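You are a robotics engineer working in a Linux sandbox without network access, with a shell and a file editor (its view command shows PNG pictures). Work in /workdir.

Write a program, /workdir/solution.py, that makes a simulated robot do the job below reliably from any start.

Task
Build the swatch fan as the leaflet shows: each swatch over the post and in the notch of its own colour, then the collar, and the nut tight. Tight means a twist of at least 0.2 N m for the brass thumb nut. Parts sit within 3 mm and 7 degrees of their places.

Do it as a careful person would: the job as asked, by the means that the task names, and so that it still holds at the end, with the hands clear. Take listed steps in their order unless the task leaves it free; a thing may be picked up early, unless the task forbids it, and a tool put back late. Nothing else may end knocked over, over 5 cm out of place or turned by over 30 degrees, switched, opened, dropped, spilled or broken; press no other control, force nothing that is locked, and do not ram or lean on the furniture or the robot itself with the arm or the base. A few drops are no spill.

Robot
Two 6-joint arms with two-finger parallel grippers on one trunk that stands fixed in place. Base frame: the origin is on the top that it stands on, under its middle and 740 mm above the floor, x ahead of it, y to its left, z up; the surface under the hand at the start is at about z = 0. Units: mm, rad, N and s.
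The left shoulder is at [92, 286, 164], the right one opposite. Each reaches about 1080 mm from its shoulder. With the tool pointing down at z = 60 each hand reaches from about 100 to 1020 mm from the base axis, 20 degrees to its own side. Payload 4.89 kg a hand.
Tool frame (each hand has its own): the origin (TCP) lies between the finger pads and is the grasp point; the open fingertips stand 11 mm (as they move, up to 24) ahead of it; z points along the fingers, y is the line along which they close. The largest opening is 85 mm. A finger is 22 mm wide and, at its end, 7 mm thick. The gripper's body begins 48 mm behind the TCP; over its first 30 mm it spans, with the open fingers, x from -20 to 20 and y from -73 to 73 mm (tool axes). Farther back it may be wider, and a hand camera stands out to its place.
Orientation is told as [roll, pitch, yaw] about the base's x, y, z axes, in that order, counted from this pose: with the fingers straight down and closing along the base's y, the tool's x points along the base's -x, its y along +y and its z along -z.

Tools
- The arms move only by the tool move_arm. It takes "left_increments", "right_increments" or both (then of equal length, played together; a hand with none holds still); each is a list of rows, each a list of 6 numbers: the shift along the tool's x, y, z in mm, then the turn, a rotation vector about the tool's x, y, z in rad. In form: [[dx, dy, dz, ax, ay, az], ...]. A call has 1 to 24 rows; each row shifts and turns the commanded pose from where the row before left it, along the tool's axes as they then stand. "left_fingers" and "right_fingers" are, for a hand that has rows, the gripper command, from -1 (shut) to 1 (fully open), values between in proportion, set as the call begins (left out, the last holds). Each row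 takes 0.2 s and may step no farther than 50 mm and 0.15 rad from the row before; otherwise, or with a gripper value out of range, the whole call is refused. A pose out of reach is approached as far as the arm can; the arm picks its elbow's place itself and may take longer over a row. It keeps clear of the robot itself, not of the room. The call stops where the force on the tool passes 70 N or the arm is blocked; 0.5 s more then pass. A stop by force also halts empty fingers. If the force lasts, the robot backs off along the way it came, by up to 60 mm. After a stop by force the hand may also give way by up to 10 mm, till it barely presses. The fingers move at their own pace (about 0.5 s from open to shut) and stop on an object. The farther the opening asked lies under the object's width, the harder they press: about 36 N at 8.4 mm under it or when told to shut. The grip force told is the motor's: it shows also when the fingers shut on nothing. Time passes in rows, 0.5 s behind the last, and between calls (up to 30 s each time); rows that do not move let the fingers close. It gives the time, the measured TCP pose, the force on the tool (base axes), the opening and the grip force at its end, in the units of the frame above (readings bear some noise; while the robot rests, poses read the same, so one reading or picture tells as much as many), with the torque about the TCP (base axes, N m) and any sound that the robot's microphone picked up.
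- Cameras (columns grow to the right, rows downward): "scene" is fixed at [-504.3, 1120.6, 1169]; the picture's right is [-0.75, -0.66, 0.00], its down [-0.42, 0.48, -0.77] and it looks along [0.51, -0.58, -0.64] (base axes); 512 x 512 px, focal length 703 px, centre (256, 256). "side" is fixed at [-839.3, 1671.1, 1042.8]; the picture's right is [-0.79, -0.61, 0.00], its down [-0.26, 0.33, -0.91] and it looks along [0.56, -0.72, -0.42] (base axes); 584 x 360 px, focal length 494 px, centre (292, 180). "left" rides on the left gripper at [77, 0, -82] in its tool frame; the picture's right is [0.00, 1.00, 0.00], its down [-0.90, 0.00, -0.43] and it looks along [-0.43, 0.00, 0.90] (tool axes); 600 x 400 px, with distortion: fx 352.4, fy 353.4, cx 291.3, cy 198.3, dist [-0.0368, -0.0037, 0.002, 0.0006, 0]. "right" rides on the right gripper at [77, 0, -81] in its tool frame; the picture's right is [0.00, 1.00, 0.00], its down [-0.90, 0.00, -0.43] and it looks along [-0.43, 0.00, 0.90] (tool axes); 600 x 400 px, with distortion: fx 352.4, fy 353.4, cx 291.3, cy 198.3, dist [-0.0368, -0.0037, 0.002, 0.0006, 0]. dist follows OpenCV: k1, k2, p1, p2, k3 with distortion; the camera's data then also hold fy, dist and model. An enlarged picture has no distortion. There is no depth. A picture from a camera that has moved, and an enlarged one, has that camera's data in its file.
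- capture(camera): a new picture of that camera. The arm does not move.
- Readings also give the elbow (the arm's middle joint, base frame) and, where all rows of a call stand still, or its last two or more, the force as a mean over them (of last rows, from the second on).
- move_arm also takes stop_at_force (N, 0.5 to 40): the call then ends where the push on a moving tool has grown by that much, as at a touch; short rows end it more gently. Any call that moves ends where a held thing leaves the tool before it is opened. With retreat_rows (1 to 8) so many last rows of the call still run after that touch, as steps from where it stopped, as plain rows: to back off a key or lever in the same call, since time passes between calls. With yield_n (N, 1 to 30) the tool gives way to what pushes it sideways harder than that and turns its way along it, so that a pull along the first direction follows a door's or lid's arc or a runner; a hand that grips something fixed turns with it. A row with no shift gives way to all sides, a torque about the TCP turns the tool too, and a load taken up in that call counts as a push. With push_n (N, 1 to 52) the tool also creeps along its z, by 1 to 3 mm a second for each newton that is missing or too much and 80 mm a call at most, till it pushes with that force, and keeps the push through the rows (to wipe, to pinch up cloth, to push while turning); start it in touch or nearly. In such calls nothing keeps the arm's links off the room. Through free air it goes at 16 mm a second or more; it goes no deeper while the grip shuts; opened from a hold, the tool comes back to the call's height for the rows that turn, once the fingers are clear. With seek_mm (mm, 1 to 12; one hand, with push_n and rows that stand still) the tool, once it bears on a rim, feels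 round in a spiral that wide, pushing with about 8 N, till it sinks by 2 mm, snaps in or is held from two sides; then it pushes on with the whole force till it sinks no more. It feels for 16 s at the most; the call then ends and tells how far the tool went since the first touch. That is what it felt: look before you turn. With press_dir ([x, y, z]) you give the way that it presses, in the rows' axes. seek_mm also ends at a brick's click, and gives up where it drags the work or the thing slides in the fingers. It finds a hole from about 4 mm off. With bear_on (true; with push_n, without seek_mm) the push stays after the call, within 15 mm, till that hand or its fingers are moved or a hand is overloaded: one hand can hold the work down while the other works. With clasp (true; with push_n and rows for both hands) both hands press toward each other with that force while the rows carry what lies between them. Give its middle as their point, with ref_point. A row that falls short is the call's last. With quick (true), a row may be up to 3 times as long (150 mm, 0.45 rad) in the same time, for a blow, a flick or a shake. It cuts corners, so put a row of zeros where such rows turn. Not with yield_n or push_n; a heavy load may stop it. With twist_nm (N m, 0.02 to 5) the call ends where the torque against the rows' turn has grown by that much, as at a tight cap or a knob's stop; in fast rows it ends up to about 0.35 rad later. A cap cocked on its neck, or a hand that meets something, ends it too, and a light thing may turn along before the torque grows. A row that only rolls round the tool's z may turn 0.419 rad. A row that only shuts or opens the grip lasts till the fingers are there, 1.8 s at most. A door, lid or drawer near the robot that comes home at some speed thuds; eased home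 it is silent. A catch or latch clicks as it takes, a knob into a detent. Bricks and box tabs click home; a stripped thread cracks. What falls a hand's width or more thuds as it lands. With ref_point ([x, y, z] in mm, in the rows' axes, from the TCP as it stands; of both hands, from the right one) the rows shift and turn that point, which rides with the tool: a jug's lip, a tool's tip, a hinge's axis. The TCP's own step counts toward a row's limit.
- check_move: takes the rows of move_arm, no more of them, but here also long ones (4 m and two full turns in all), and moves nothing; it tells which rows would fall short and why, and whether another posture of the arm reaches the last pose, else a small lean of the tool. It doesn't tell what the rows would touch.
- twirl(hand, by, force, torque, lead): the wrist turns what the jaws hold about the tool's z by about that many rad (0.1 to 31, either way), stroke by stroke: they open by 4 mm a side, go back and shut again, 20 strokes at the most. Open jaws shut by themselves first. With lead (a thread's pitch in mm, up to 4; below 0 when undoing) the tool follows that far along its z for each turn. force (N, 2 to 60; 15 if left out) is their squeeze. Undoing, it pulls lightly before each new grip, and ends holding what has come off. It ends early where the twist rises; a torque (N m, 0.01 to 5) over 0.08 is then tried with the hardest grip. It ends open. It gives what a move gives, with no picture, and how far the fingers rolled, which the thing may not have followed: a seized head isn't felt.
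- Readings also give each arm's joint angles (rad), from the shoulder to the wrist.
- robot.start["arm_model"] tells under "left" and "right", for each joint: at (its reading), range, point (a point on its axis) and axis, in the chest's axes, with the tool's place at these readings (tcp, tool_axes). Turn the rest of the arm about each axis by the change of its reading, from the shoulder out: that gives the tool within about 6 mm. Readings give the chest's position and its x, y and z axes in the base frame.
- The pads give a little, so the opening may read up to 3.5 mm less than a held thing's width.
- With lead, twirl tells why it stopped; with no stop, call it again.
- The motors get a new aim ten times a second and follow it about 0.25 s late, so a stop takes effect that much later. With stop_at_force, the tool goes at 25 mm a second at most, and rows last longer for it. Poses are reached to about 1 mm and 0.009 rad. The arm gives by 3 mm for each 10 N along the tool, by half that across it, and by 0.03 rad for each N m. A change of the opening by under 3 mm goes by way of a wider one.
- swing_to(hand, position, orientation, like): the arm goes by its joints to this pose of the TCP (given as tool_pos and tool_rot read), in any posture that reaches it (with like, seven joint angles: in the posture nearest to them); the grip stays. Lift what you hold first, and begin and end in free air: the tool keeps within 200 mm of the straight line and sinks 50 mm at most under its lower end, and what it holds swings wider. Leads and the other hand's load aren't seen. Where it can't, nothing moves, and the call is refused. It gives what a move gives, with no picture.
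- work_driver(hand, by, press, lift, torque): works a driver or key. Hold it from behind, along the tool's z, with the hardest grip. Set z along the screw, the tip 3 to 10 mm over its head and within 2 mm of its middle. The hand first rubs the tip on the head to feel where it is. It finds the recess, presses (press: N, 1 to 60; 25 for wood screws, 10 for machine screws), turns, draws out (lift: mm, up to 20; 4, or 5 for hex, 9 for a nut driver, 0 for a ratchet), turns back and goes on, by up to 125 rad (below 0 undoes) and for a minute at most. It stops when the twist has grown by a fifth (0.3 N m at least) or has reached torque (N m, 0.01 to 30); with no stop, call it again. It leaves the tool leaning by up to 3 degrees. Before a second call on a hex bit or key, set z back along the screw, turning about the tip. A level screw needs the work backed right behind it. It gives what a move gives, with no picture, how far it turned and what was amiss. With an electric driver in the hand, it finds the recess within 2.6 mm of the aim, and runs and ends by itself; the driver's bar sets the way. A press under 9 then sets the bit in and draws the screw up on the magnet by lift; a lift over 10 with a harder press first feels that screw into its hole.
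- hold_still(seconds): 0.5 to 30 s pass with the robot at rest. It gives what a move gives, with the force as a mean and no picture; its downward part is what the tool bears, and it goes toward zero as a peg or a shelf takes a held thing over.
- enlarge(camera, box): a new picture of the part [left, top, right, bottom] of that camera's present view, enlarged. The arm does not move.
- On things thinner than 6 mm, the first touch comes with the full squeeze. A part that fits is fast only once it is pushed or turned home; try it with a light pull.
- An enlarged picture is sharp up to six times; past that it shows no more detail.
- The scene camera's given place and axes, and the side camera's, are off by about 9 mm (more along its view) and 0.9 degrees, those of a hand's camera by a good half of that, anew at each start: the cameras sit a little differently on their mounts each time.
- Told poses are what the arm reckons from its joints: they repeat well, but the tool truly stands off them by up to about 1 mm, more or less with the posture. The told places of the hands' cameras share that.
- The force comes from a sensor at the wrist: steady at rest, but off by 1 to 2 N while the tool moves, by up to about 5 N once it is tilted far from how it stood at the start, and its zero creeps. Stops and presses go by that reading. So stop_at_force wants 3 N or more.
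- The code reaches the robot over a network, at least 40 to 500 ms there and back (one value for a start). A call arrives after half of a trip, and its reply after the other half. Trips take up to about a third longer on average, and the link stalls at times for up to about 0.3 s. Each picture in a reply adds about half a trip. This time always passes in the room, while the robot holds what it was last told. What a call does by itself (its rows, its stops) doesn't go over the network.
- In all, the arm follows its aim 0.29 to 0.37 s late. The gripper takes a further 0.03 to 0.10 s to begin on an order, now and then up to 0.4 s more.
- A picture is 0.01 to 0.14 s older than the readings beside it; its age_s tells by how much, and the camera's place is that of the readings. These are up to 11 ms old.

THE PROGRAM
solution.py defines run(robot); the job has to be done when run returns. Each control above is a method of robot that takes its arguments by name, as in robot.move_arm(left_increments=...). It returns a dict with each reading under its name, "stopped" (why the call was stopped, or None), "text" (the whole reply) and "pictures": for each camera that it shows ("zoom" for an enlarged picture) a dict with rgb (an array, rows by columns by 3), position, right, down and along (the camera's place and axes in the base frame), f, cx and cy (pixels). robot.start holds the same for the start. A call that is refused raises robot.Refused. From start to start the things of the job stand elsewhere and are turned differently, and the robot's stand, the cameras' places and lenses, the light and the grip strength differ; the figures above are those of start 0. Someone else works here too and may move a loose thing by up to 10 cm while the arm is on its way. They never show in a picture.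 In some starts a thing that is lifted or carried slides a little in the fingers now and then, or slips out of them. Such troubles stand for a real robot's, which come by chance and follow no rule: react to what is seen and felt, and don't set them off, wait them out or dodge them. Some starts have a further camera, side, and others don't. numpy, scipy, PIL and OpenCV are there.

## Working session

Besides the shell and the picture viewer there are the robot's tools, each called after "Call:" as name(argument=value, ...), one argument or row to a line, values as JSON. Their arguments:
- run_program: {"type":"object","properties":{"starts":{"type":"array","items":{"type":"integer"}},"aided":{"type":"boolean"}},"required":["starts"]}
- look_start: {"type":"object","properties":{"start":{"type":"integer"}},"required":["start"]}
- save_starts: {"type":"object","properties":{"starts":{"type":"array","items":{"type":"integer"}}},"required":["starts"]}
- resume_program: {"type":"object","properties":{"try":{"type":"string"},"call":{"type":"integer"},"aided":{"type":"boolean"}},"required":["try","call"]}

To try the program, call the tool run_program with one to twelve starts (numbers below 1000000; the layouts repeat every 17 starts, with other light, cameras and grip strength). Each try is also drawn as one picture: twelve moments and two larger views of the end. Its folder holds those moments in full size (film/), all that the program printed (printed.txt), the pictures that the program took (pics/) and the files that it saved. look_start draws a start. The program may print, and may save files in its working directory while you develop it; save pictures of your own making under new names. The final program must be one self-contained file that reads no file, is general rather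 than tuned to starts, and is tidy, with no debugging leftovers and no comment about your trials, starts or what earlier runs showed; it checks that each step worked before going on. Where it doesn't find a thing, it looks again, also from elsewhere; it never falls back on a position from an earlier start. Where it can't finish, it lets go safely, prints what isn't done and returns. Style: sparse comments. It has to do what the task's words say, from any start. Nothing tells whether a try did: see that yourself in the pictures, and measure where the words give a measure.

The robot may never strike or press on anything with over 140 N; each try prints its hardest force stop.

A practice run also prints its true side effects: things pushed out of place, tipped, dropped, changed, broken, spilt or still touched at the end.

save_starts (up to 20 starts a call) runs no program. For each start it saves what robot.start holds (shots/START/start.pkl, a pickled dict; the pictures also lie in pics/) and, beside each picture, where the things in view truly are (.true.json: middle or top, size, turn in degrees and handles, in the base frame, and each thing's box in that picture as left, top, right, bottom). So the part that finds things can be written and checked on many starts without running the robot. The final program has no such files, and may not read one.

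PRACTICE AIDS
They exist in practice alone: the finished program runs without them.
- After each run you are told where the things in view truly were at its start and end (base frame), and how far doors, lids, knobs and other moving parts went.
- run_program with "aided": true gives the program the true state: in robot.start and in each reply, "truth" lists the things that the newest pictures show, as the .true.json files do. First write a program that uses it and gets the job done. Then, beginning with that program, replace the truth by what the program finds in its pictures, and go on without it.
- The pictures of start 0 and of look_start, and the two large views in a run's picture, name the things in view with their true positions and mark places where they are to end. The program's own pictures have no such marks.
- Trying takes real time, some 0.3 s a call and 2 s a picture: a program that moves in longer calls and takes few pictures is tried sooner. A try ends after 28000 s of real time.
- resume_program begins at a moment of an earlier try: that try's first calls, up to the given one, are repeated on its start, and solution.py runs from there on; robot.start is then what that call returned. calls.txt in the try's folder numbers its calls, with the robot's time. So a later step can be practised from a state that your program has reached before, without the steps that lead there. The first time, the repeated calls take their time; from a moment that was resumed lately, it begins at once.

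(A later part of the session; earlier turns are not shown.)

Call:
run_program(
  starts=[5,1,8],
  aided=true,
)

```text
start 5: the program crashed; ended at 138 s after 71 calls; force stops 0; side effects: none; picture: runs/008_start5/film.png
truly, at the start (base frame, mm): swatch stand middle [327.0, 49.0, 40.0], turned -6.0 degrees; red swatch middle [399.0, -220.0, 18.0], turned -90.0 degrees; orange swatch middle [399.0, 220.0, 18.0], turned -90.0 degrees; yellow swatch middle [399.0, -340.0, 18.0], turned -90.0 degrees; green swatch middle [399.0, 280.0, 18.0], turned -90.0 degrees; blue swatch middle [399.0, -280.0, 18.0], turned -90.0 degrees; purple swatch middle [399.0, 160.0, 18.0], turned -90.0 degrees; steel collar middle [458.0, 51.0, 10.0], turned 171.0 degrees; brass thumb nut middle [140.0, -57.0, 7.0], turned 131.0 degrees; grey work board middle [368.0, -30.0, 8.0], turned -90.0 degrees; swatch fan leaflet middle [635.0, 5.0, 133.0], turned -89.0 degrees
truly, at the end (base frame, mm): swatch stand middle [327.0, 49.0, 40.0], turned -6.0 degrees; red swatch middle [398.0, -220.0, 18.0], turned -90.0 degrees; orange swatch middle [399.0, 220.0, 18.0], turned -90.0 degrees; yellow swatch middle [399.0, -340.0, 18.0], turned -90.0 degrees; green swatch middle [399.0, 280.0, 18.0], turned -90.0 degrees; blue swatch middle [399.0, -285.0, 18.0], turned -94.0 degrees; purple swatch middle [387.0, -135.0, 9.0], turned 120.0 degrees; steel collar middle [458.0, 51.0, 10.0], turned 171.0 degrees; brass thumb nut middle [140.0, -57.0, 7.0], turned 131.0 degrees; grey work board middle [368.0, -30.0, 8.0], turned -90.0 degrees; folded purple t-shirt middle [272.0, 758.0, 29.0], turned -89.0 degrees; folded purple t-shirt middle [279.0, 761.0, 9.0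], turned -91.0 degrees; swatch fan leaflet middle [635.0, 5.0, 133.0], turned -89.0 degrees
86337
True [ 334.49 -218.47   11.84] 0.4243690865746735
True [ 338.55 -222.84   11.43] 0.6019303246141452
True [ 338.96 -224.79   14.15] 0.6986276836238862
mount [ 0.17 -1.89 -6.47] [-0.05  0.25 -0.49] [ 338.44 -219.52   16.02] 0.10906690680621882
===== red 0 0 [ 338.72 -219.6    16.01] 0.6017263052057942
  settled 0 [ 0.12 -0.1   0.31] [ 0.    0.11 -0.17]
touch at 21.9922192574833
shut t 43.8 [ 338.3 -219.3   39.1] w 22.1 F [-0.3 -0.2  0.1] M [ 0.03 -0.06  0.  ] None
39.3
held shut [0.09 0.51 1.31] [-1.78  0.68 -0.94] 0.52 22.1
held lift [ 1.18  0.55 -0.06] [-1.72 -0.85 -0.93] 0.54 22.1
held carry [0.69 0.57 0.53] [-1.66  0.43 -0.75] 0.74 22.1
held carry [0.52 0.55 0.8 ] [-1.53  0.16 -1.  ] 0.59 22.1
held carry [ 1.38  0.57 -0.37] [-1.48 -0.78 -0.9 ] 0.59 22.1
===== blue 11.25 0 [ 338.57 -279.69   15.98] 0.5237263549390304
  settled 0 [ 0.37 -0.19 -0.52] [ 0.01  0.24 -0.15]
touch at 22.420205382736626
shut t 83.0 [ 338.2 -279.5   38.9] w 21.6 F [ 0.2 -0.2 -0.2] M [0.03 0.02 0.  ] None
39.9
held shut [0.08 0.56 0.88] [-1.55  0.59 -1.08] 0.64 21.6
held lift [ 0.86  0.68 -0.09] [-1.5  -0.76 -1.36] 0.55 21.6
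held carry [0.7  0.78 0.36] [-0.8   0.64 -1.35] 0.81 21.3
held carry [0.67 0.68 0.44] [-1.31  0.18 -1.87] 0.7 21.3
held carry [0.7  0.6  0.35] [-1.57  0.01 -3.75] 0.57 21.3
===== purple 7.5 0 [338.7  160.33  16.14] 0.64243060955335
  first [-1.1   0.23 -0.06] [-0.23  0.03 -0.07]
  settled 1 [-0.3  -0.17 -0.26] [-0.23  0.03 -0.07]
touch at 22.364000975293468
shut t 125.3 [339.  160.9  39.2] w 21.6 F [ 0.3 -0.3  0. ] M [0.03 0.05 0.01] None
39.6
held shut [-0.71  0.46  1.48] [-1.84  0.91 -0.91] 0.48 21.6
held lift [0.4  0.55 0.02] [-1.94 -0.06 -1.02] 0.57 21.6
held carry [0.06 0.6  0.51] [-1.71  0.42 -1.02] 0.72 21.6
Traceback (most recent call last):
  File "solution.py", line 27, in run
    a.travel(frame(tool_rot(y),p)); H=held(H,"carry")
                                      ~~~~^^^^^^^^^^^
  File "solution.py", line 22, in held
    P,q=fit([v],SW,slide(v,SW,[v.tool@H@frame(turn([0,p,y])) for p in (0,.1) for y in (-.1,0,.1)],4)[0],[3,3,3,.1,.1,.1],reaches=(1.5,1,.7,.4,.3,.3)); H=np.linalg.inv(v.tool)@P
                   ~~~~~~~~~~~~~~~~~~~~~~~~~~~~~~~~~~~~~~~~~~~~~~~~~~~~~~~~~~~~~~~~~~~~~~~~~~~~~~~~~^^^
IndexError: list index out of range

start 1: the program crashed; ended at 140 s after 72 calls; force stops 0; side effects: none; picture: runs/008_start1/film.png
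truly, at the start (base frame, mm): swatch stand middle [404.0, -21.0, 40.0], turned 105.0 degrees; red swatch middle [375.0, -218.0, 18.0], turned -90.0 degrees; orange swatch middle [371.0, 222.0, 18.0], turned -90.0 degrees; yellow swatch middle [375.0, -338.0, 18.0], turned -90.0 degrees; green swatch middle [371.0, 282.0, 18.0], turned -90.0 degrees; blue swatch middle [375.0, -278.0, 18.0], turned -90.0 degrees; purple swatch middle [372.0, 162.0, 18.0], turned -90.0 degrees; steel collar middle [214.0, 26.0, 10.0], turned -146.0 degrees; brass thumb nut middle [207.0, -39.0, 13.0], turned 61.0 degrees; swatch fan leaflet middle [628.0, 39.0, 133.0], turned -89.0 degrees; grey work board middle [342.0, -28.0, 8.0], turned -90.0 degrees
truly, at the end (base frame, mm): swatch stand middle [404.0, -21.0, 40.0], turned 105.0 degrees; red swatch middle [374.0, -218.0, 18.0], turned -90.0 degrees; orange swatch middle [371.0, 222.0, 18.0], turned -90.0 degrees; yellow swatch middle [375.0, -338.0, 18.0], turned -90.0 degrees; green swatch middle [371.0, 282.0, 18.0], turned -90.0 degrees; blue swatch middle [373.0, -278.0, 18.0], turned -89.0 degrees; purple swatch middle [371.0, 140.0, 14.0], turned 135.0 degrees; steel collar middle [214.0, 26.0, 10.0], turned -146.0 degrees; brass thumb nut middle [207.0, -39.0, 13.0], turned 61.0 degrees; grey work board middle [342.0, -28.0, 8.0], turned -90.0 degrees; folded purple t-shirt middle [271.0, 758.0, 29.0], turned -89.0 degrees; swatch fan leaflet middle [628.0, 39.0, 133.0], turned -89.0 degrees
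46751201724
True [ 309.86 -217.22   10.06] 0.5150160383242989
True [ 310.55 -224.37   11.17] 0.7667935169933097
True [ 312.21 -226.17   12.29] 0.7272063598845355
mount [ 0.86  0.76 -7.69] [0.14 0.56 0.4 ] [ 312.74 -220.02   17.38] 0.10631719372117956
===== red 0 0 [ 313.32 -220.21   15.7 ] 0.6641959976924635
  first [-0.68 -0.31  0.7 ] [-0.12  0.11 -0.14]
  settled 3 [ 0.12  0.39 -0.4 ] [-0.12  0.11 -0.14]
touch at 21.89774710854389
shut t 48.9 [ 313.2 -220.5   38.8] w 22.1 F [0.2 0.1 0.2] M [-0.02  0.03 -0.01] None
24.7
held shut [ 0.76 -1.37  1.37] [2.12 0.56 0.78] 0.57 22.1
held lift [ 1.54 -1.37  0.38] [ 2.14 -0.46  0.9 ] 0.61 22.1
held carry [ 1.2  -1.3   0.77] [2.45 0.54 0.98] 0.79 22.1
held carry [ 1.01 -1.39  1.07] [2.23 0.53 0.84] 0.57 22.1
held carry [ 1.8  -1.43  0.37] [1.56 5.   8.34] 0.54 21.4
===== blue 11.25 0 [ 313.75 -279.98   15.86] 0.6567969013276566
  settled 0 [ 0.45  0.32 -0.24] [ 0.02 -0.11  0.06]
touch at 22.038261167553387
shut t 89.7 [ 313.5 -280.3   38.8] w 21.4 F [ 0.3  0.5 -0.4] M [-0.08  0.05 -0.01] None
25.0
held shut [ 1.57 -1.18  1.41] [0.24 0.59 0.8 ] 0.66 21.4
held lift [ 2.09 -1.08  0.76] [ 0.78 -0.2   0.75] 0.59 21.4
held carry [ 1.62 -1.04  1.43] [ 0.53  2.68 -6.1 ] 0.82 20.8
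held carry [ 1.38 -1.18  1.75] [ 0.3   2.8  -8.94] 0.67 20.8
held carry [ 1.88 -1.13  1.08] [ 0.23  2.27 -9.01] 0.66 20.8
===== purple 7.5 0 [310.63 159.57  15.77] 0.7011153123033105
  first [-0.77 -0.23 -0.63] [-0.11 -0.01  0.2 ]
  settled 1 [-0.17  0.07  0.17] [-0.11 -0.01  0.2 ]
touch at 21.628889533279356
shut t 133.8 [311.1 159.2  38.5] w 21.4 F [0.7 0.  0.1] M [0.  0.1 0. ] None
24.8
held shut [ 0.48 -1.46  1.84] [-0.75  1.09  0.99] 0.59 21.4
held lift [ 1.34 -1.32  0.7 ] [-0.46  0.26  1.16] 0.64 21.4
Traceback (most recent call last):
  File "solution.py", line 27, in run
    a.travel(frame(tool_rot(y),p)); H=held(H,"carry")
                                      ~~~~^^^^^^^^^^^
  File "solution.py", line 22, in held
    P,q=fit([v],SW,slide(v,SW,[v.tool@H@frame(turn([0,p,y])) for p in (0,.1) for y in (-.1,0,.1)],4)[0],[3,3,3,.1,.1,.1],reaches=(1.5,1,.7,.4,.3,.3)); H=np.linalg.inv(v.tool)@P
                   ~~~~~~~~~~~~~~~~~~~~~~~~~~~~~~~~~~~~~~~~~~~~~~~~~~~~~~~~~~~~~~~~~~~~~~~~~~~~~~~~~^^^
IndexError: list index out of range

start 8: the program crashed; ended at 223 s after 118 calls; force stops 0; side effects: none; picture: runs/008_start8/film.png
truly, at the start (base frame, mm): swatch stand middle [378.0, -18.0, 40.0], turned 180.0 degrees; red swatch middle [385.0, -266.0, 18.0], turned -92.0 degrees; orange swatch middle [401.0, 174.0, 18.0], turned -92.0 degrees; yellow swatch middle [381.0, -386.0, 18.0], turned -92.0 degrees; green swatch middle [403.0, 234.0, 18.0], turned -92.0 degrees; blue swatch middle [383.0, -326.0, 18.0], turned -92.0 degrees; purple swatch middle [398.0, 114.0, 18.0], turned -92.0 degrees; steel collar middle [482.0, 295.0, 10.0], turned 97.0 degrees; brass thumb nut middle [249.0, -132.0, 13.0], turned -165.0 degrees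; grey work board middle [361.0, -75.0, 8.0], turned -92.0 degrees; swatch fan leaflet middle [643.0, -66.0, 133.0], turned -90.0 degrees
truly, at the end (base frame, mm): swatch stand middle [378.0, -18.0, 40.0], turned 180.0 degrees; red swatch middle [390.0, -153.0, 9.0], turned -110.0 degrees; orange swatch middle [400.0, 175.0, 18.0], turned -92.0 degrees; yellow swatch middle [381.0, -386.0, 18.0], turned -92.0 degrees; green swatch middle [403.0, 234.0, 18.0], turned -92.0 degrees; blue swatch middle [383.0, -326.0, 18.0], turned -92.0 degrees; purple swatch middle [397.0, 114.0, 18.0], turned -92.0 degrees; steel collar middle [482.0, 295.0, 10.0], turned 97.0 degrees; brass thumb nut middle [249.0, -132.0, 13.0], turned -165.0 degrees; grey work board middle [361.0, -75.0, 8.0], turned -92.0 degrees; folded purple t-shirt middle [272.0, 708.0, 29.0], turned -89.0 degrees; folded purple t-shirt middle [279.0, 711.0, 9.0], turned -91.0 degrees; swatch fan leaflet middle [643.0, -66.0, 133.0], turned -90.0 degrees
.04] [ 0.73 -0.45  0.23] 0.59 21.6
held carry [ 0.86 -0.39  0.38] [0.78 0.34 0.36] 0.78 21.6
held carry [ 0.46 -0.47  0.89] [0.5  0.73 0.31] 0.69 21.6
held carry [ 1.02 -0.38  0.14] [ 0.42 -0.34  0.15] 0.65 21.6
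===== purple 7.5 0 [337.18 115.43  15.97] 0.7231222518852778
  first [ 0.38  0.73 -1.43] [-0.01  0.11  0.03]
  settled 1 [-0.32  0.03 -0.53] [0.   0.   0.03]
touch at 21.932587852915077
shut t 132.5 [337.2 115.4  38.8] w 21.6 F [0.  1.3 1.8] M [-0.16  0.11 -0.02] None
19.8
held shut [-0.53 -0.65  0.15] [ 1.09 -0.22  0.42] 0.55 21.6
held lift [ 0.45 -0.45 -1.12] [ 1.47 -1.16  0.47] 0.65 21.6
held carry [ 0.08 -0.48 -0.64] [ 1.53 -0.59  0.55] 0.81 21.6
held carry [-0.31 -0.58 -0.15] [ 0.94 -0.11  0.4 ] 0.7 21.6
held carry [ 0.48 -0.42 -1.2 ] [ 1.4  -1.31  0.35] 0.69 21.6
===== orange 0 45 [339.36 175.38  15.32] 0.642165260821642
  settled 0 [-0.06 -0.15 -0.48] [-0.12 -0.11  0.19]
shut t 168.2 [384.3 173.9  38.2] w 12.1 F [-0.1 -0.2  0. ] M [ 0.03 -0.01  0.  ] None
19.7
held shut [ 0.15 -1.    0.72] [-0.33 -0.2   0.29] 0.81 12.1
held lift [ 0.18 -0.95  0.6 ] [-0.21 -0.31  0.17] 0.87 12.1
held carry [ 0.03 -0.9   1.6 ] [-0.38  2.4  -0.3 ] 0.66 12.1
held carry [ 0.13 -0.85  1.39] [-0.32  1.85  0.16] 0.85 12.1
held carry [ 0.11 -0.83  1.38] [0.   1.93 0.17] 0.8 12.1
===== red 15 0 [ 323.57 -264.08   15.93] 0.6275727016578097
  first [-1.43  0.72 -0.97] [-0.01  0.06 -0.13]
  settled 1 [-0.53 -0.08  0.23] [ 0.    0.   -0.13]
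touch at 22.368573781964777
shut t 209.4 [ 324.  -263.9   39.1] w 21.2 F [0.7 0.  0.2] M [ 0.    0.1  -0.01] None
20.2
held shut [-0.02 -0.68  0.79] [-0.05  0.02  0.06] 0.68 21.2
held lift [ 0.55 -0.5   0.08] [ 0.32 -0.84 -0.12] 0.59 21.2
held carry [ 0.27 -0.55  0.41] [0.41 0.07 0.09] 0.81 21.2
Traceback (most recent call last):
  File "solution.py", line 27, in run
    a.travel(frame(tool_rot(y),p)); H=held(H,"carry")
                                      ~~~~^^^^^^^^^^^
  File "solution.py", line 22, in held
    P,q=fit([v],SW,slide(v,SW,[v.tool@H@frame(turn([0,p,y])) for p in (0,.1) for y in (-.1,0,.1)],4)[0],[3,3,3,.1,.1,.1],reaches=(1.5,1,.7,.4,.3,.3)); H=np.linalg.inv(v.tool)@P
                   ~~~~~~~~~~~~~~~~~~~~~~~~~~~~~~~~~~~~~~~~~~~~~~~~~~~~~~~~~~~~~~~~~~~~~~~~~~~~~~~~~^^^
IndexError: list index out of range
```

```bash
cd /workdir; ls; ls dev runs; cat dev/core.py
```

```text
dev
pics
runs
shots
solution.py
start0
dev:
arm.py
base.py
cal2_10_left.pkl
cal2_10_right.pkl
cal2_13_left.pkl
cal2_13_right.pkl
cal_10_left.pkl
cal_10_right.pkl
cal_13_left.pkl
cal_13_right.pkl
core.py
draw.py
exp.py
fit2.py
fit3.py
fit4.py
fit5.py
fitstand.py
mount5r.npy
paramfit.py
parts.py
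reg.py
sheet.py
t_cal.py
tri.py

runs:
002_start5
003_start5
004_start5
005_start0
006_start10
006_start13
007_start5
008_start1
008_start5
008_start8
import math

import cv2
import numpy as np
from scipy.optimize import least_squares
from scipy.spatial.transform import Rotation

UP = np.array([0.0, 0.0, 1.0])


def unit(v):
    return v / np.linalg.norm(v, axis=-1, keepdims=True)


def wrap(a):
    return (a + math.pi) % (2 * math.pi) - math.pi


def turn(vector):
    return cv2.Rodrigues(np.asarray(vector, float))[0]


def about_z(angle):
    return turn([0, 0, angle])


def frame(rot=np.eye(3), pos=(0, 0, 0)):
    T = np.eye(4)
    T[:3, :3], T[:3, 3] = rot, pos
    return T


def nudge(x):
    return frame(turn(x[3:6]), x[:3])


def carry(T, points):
    return np.asarray(points, float) @ T[:3, :3].T + T[:3, 3]


def ring(radius, z, n=24, phase=0.0):
    a = phase + np.arange(n) * 2 * math.pi / n
    return np.c_[radius * np.cos(a), radius * np.sin(a), np.full(n, float(z))]


def flat(corners, z):
    return np.c_[np.asarray(corners, float), np.full(len(corners), float(z))]


def rect(x0, x1, y0, y1, z):
    return flat([(x0, y0), (x1, y0), (x1, y1), (x0, y1)], z)


class Model:
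    """Convex solids and their edges, as sample points with the two faces that meet there."""

    def __init__(self, step=1.2):
        self.step = step
        self.edges = np.zeros((0, 14))
        self.solids = []

    def edge(self, a, b, n1, n2, weight):
        n = max(1, int(np.linalg.norm(b - a) / self.step))
        points = a + (b - a) * ((np.arange(n) + 0.5) / n)[:, None]
        rest = np.r_[unit(b - a), n1, n2, float(n1 @ n2 < 0.8), weight]
        return np.c_[points, np.tile(rest, (n, 1))]

    def solid(self, low, high, name=None, weights=(1, 1, 1)):
        """A prism or frustum between two anticlockwise rings; weights for its low, side and high edges."""
        n = len(low)
        sides = unit(np.cross(np.roll(low, -1, 0) - low, high - low))
        top = unit(np.cross(high - high.mean(0), np.roll(high, -1, 0) - high.mean(0)).sum(0))
        rows = [self.edges]
        for i in range(n):
            j = (i + 1) % n
            for a, b, other, w in ((low[i], low[j], -top, weights[0]), (low[i], high[i], sides[i - 1], weights[1]),
                                   (high[i], high[j], top, weights[2])):
                if w:
                    rows.append(self.edge(a, b, sides[i], other, w))
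        self.edges = np.vstack(rows)
        normals = np.vstack([sides, top, -top])
        offsets = np.sum(normals * np.vstack([low, high[0], low[0]]), 1)
        self.solids.append((normals, offsets, np.vstack([low, high]), name))
        return self

    def circle(self, radius, z, weight=1.0, facing=1.0):
        points = ring(radius, z, 32)
        rest = np.r_[facing * UP, facing * UP, 1.0, weight]
        self.edges = np.vstack([self.edges, np.c_[points, unit(np.cross(UP, points)), np.tile(rest, (32, 1))]])
        return self

    def add(self, other, T, weight=1.0):
        e = other.edges.copy()
        e[:, :3] = carry(T, e[:, :3])
        e[:, 3:12] = (e[:, 3:12].reshape(-1, 3) @ T[:3, :3].T).reshape(-1, 9)
        e[:, 13] *= weight
        self.edges = np.vstack([self.edges, e[e[:, 13] > 0]])
        for normals, offsets, corners, name in other.solids:
            normals = normals @ T[:3, :3].T
            self.solids.append((normals, offsets + normals @ T[:3, 3], carry(T, corners), name))
        return self

    def hides(self, points, eye):
        ray = eye - points
        start = points + 0.25 * unit(ray)
        hidden = np.zeros(len(points), bool)
        for normals, offsets, _, _ in self.solids:
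            slope = ray @ normals.T
            slope[np.abs(slope) < 1e-9] = 1e-9
            t = (offsets - 0.02 - start @ normals.T) / slope
            enter = np.where(slope < 0, t, 0).max(1).clip(0)
            hidden |= enter < np.where(slope > 0, t, 1).min(1)
        return hidden

    def visible(self, eye):
        e = self.edges
        ray = eye - e[:, :3]
        a, b = np.sum(ray * e[:, 6:9], 1) > 0, np.sum(ray * e[:, 9:12], 1) > 0
        e = e[(a != b) | (a & b & (e[:, 12] > 0))]
        return e[~self.hides(e[:, :3], eye)]


class View:
    """A picture with its camera; mount is the correction of the told camera frame."""

    def __init__(self, pic, mount=np.eye(4), cover=None):
        self.rgb = np.ascontiguousarray(pic["rgb"])
        self.f = np.array([pic["f"], pic.get("fy", pic["f"])], float)
        self.c = np.array([pic["cx"], pic["cy"]], float)
        if pic.get("dist") is not None:
            K = np.array([[self.f[0], 0, self.c[0]], [0, self.f[1], self.c[1]], [0, 0, 1]])
            self.rgb = cv2.undistort(self.rgb, K, np.asarray(pic["dist"], float))
        u, _, v = np.linalg.svd(np.array([pic["right"], pic["down"], pic["along"]], float).T)
        self.told = frame(u @ v, pic["position"])
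        self.T = self.told @ mount
        self.cover = cover
        self.size = np.array(self.rgb.shape[1::-1])
        self.smooth = cv2.GaussianBlur(np.sqrt(self.rgb.astype(np.float32) / 255 + 0.01), (0, 0), 0.9)

    @property
    def eye(self):
        return self.T[:3, 3]

    def pixels(self, points, T=None):
        T = self.T if T is None else T
        d = (np.asarray(points, float) - T[:3, 3]) @ T[:3, :3]
        return self.c + self.f * d[..., :2] / np.maximum(d[..., 2:], 1.0) - 0.5

    def ray(self, pixel):
        d = (np.asarray(pixel, float) + 0.5 - self.c) / self.f
        return np.concatenate([d, np.ones(d.shape[:-1] + (1,))], -1) @ self.T[:3, :3].T

    def on_level(self, pixel, z):
        d = self.ray(pixel)
        return self.eye + d * (z - self.eye[2]) / d[..., 2:]

    def scale(self, point):
        return self.f[0] / np.linalg.norm(self.eye - point)

    def shows(self, points, margin=3):
        points = np.atleast_2d(points)
        px = self.pixels(points)
        seen = np.all((px >= margin) & (px < self.size - margin), 1)
        if self.cover is not None:
            seen &= ~self.cover.hides(points, self.eye)
        return seen

    def sample(self, px, image=None):
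        image = self.smooth if image is None else image
        px = px.astype(np.float32)
        return cv2.remap(image, px[..., 0], px[..., 1], cv2.INTER_LINEAR, borderMode=cv2.BORDER_REPLICATE)


def match_edges(view, model, T, reach):
    """For each visible edge sample, the nearest strong picture edge within reach (mm)."""
    e = model.visible(carry(np.linalg.inv(T), view.eye))
    e = e[view.shows(carry(T, e[:, :3]))] if len(e) else e
    if len(e) < 3:
        return None
    points = carry(T, e[:, :3])
    px = view.pixels(points)
    along = unit(view.pixels(points + 0.2 * e[:, 3:6] @ T[:3, :3].T) - px + 1e-9)
    across = along[:, ::-1] * [1, -1]
    scale = view.scale(points.mean(0))
    span = int(max(2.5, reach * scale)) + 2
    steps = np.arange(-span, span + 1.0)
    line = px[:, None] + steps[None, :, None] * across[:, None]
    wide = max(1.0, 0.2 * scale)
    profile = sum(view.sample(line + k * wide * along[:, None]) for k in (-1, -0.5, 0, 0.5, 1)) / 5
    grad = np.linalg.norm(profile[:, 2:] - profile[:, :-2], axis=2) / 2
    mid = grad[:, 1:-1]
    floor = 2.0 * np.percentile(grad, 25) + 0.001
    peak = (mid >= grad[:, :-2]) & (mid >= grad[:, 2:]) & (mid > 1.5 * floor)
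    score = peak * np.sqrt(mid) * np.exp(-0.9 * (steps[2:-2] / (span - 1.5)) ** 2)
    k, i = score.argmax(1), np.arange(len(e))
    a, b, c = grad[i, k], grad[i, k + 1], grad[i, k + 2]
    shift = steps[k + 2] + (0.5 * (a - c) / np.minimum(a - 2 * b + c, -1e-9)).clip(-0.5, 0.5)
    strength = (score[i, k] > 0) * np.clip((b - floor) / (3 * floor + 0.006), 0, 1)
    return dict(view=view, points=e[:, :3], across=across, found=px + shift[:, None] * across, scale=scale,
                weight=e[:, 13] * strength, wanted=e[:, 13])


def edge_errors(m, T, camera=None):
    return np.sum((m["view"].pixels(carry(T, m["points"]), camera) - m["found"]) * m["across"], 1) / m["scale"]


def solve(errors, weights, spread, offset, soft):
    """Robust Gauss-Newton; spread and offset give a prior on each unknown."""
    x = np.zeros(len(spread))
    r0 = errors(x)
    h = np.minimum(spread, 1.0) * 1e-3
    J = np.array([(errors(np.eye(len(x))[i] * h[i]) - r0) / h[i] for i in range(len(x))]).T
    for _ in range(6):
        w = weights / (1 + ((r0 + J @ x) / soft) ** 2) ** 2 / (2 * soft) ** 2
        H = J.T @ (J * w[:, None]) + np.diag(spread ** -2.0)
        x = -np.linalg.solve(H, J.T @ (w * r0) + offset * spread ** -2.0)
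    return x


def fit(views, model, T, spread, reaches=(3, 2, 1.2, 0.7, 0.4, 0.3)):
    """The pose of a model from its edges, and the share of them that the pictures bear out."""
    spread, total = np.asarray(spread, float), np.zeros(6)
    for reach in reaches:
        matches = [m for m in (match_edges(v, model, T, reach) for v in views) if m]
        if not matches:
            return T, 0.0
        weights = np.concatenate([m["weight"] for m in matches])

        def errors(x):
            return np.concatenate([edge_errors(m, T @ nudge(x)) for m in matches])

        soft = max(0.5 * reach, 0.8 / min(m["scale"] for m in matches))
        x = solve(errors, weights, spread, total, soft)
        good = np.abs(errors(x)) < max(0.2, 0.7 / min(m["scale"] for m in matches))
        T, total = T @ nudge(x), total + x
    wanted = np.concatenate([m["wanted"] for m in matches])
    return T, float(np.sum(np.minimum(2 * weights, wanted) * good) / wanted.sum())
```

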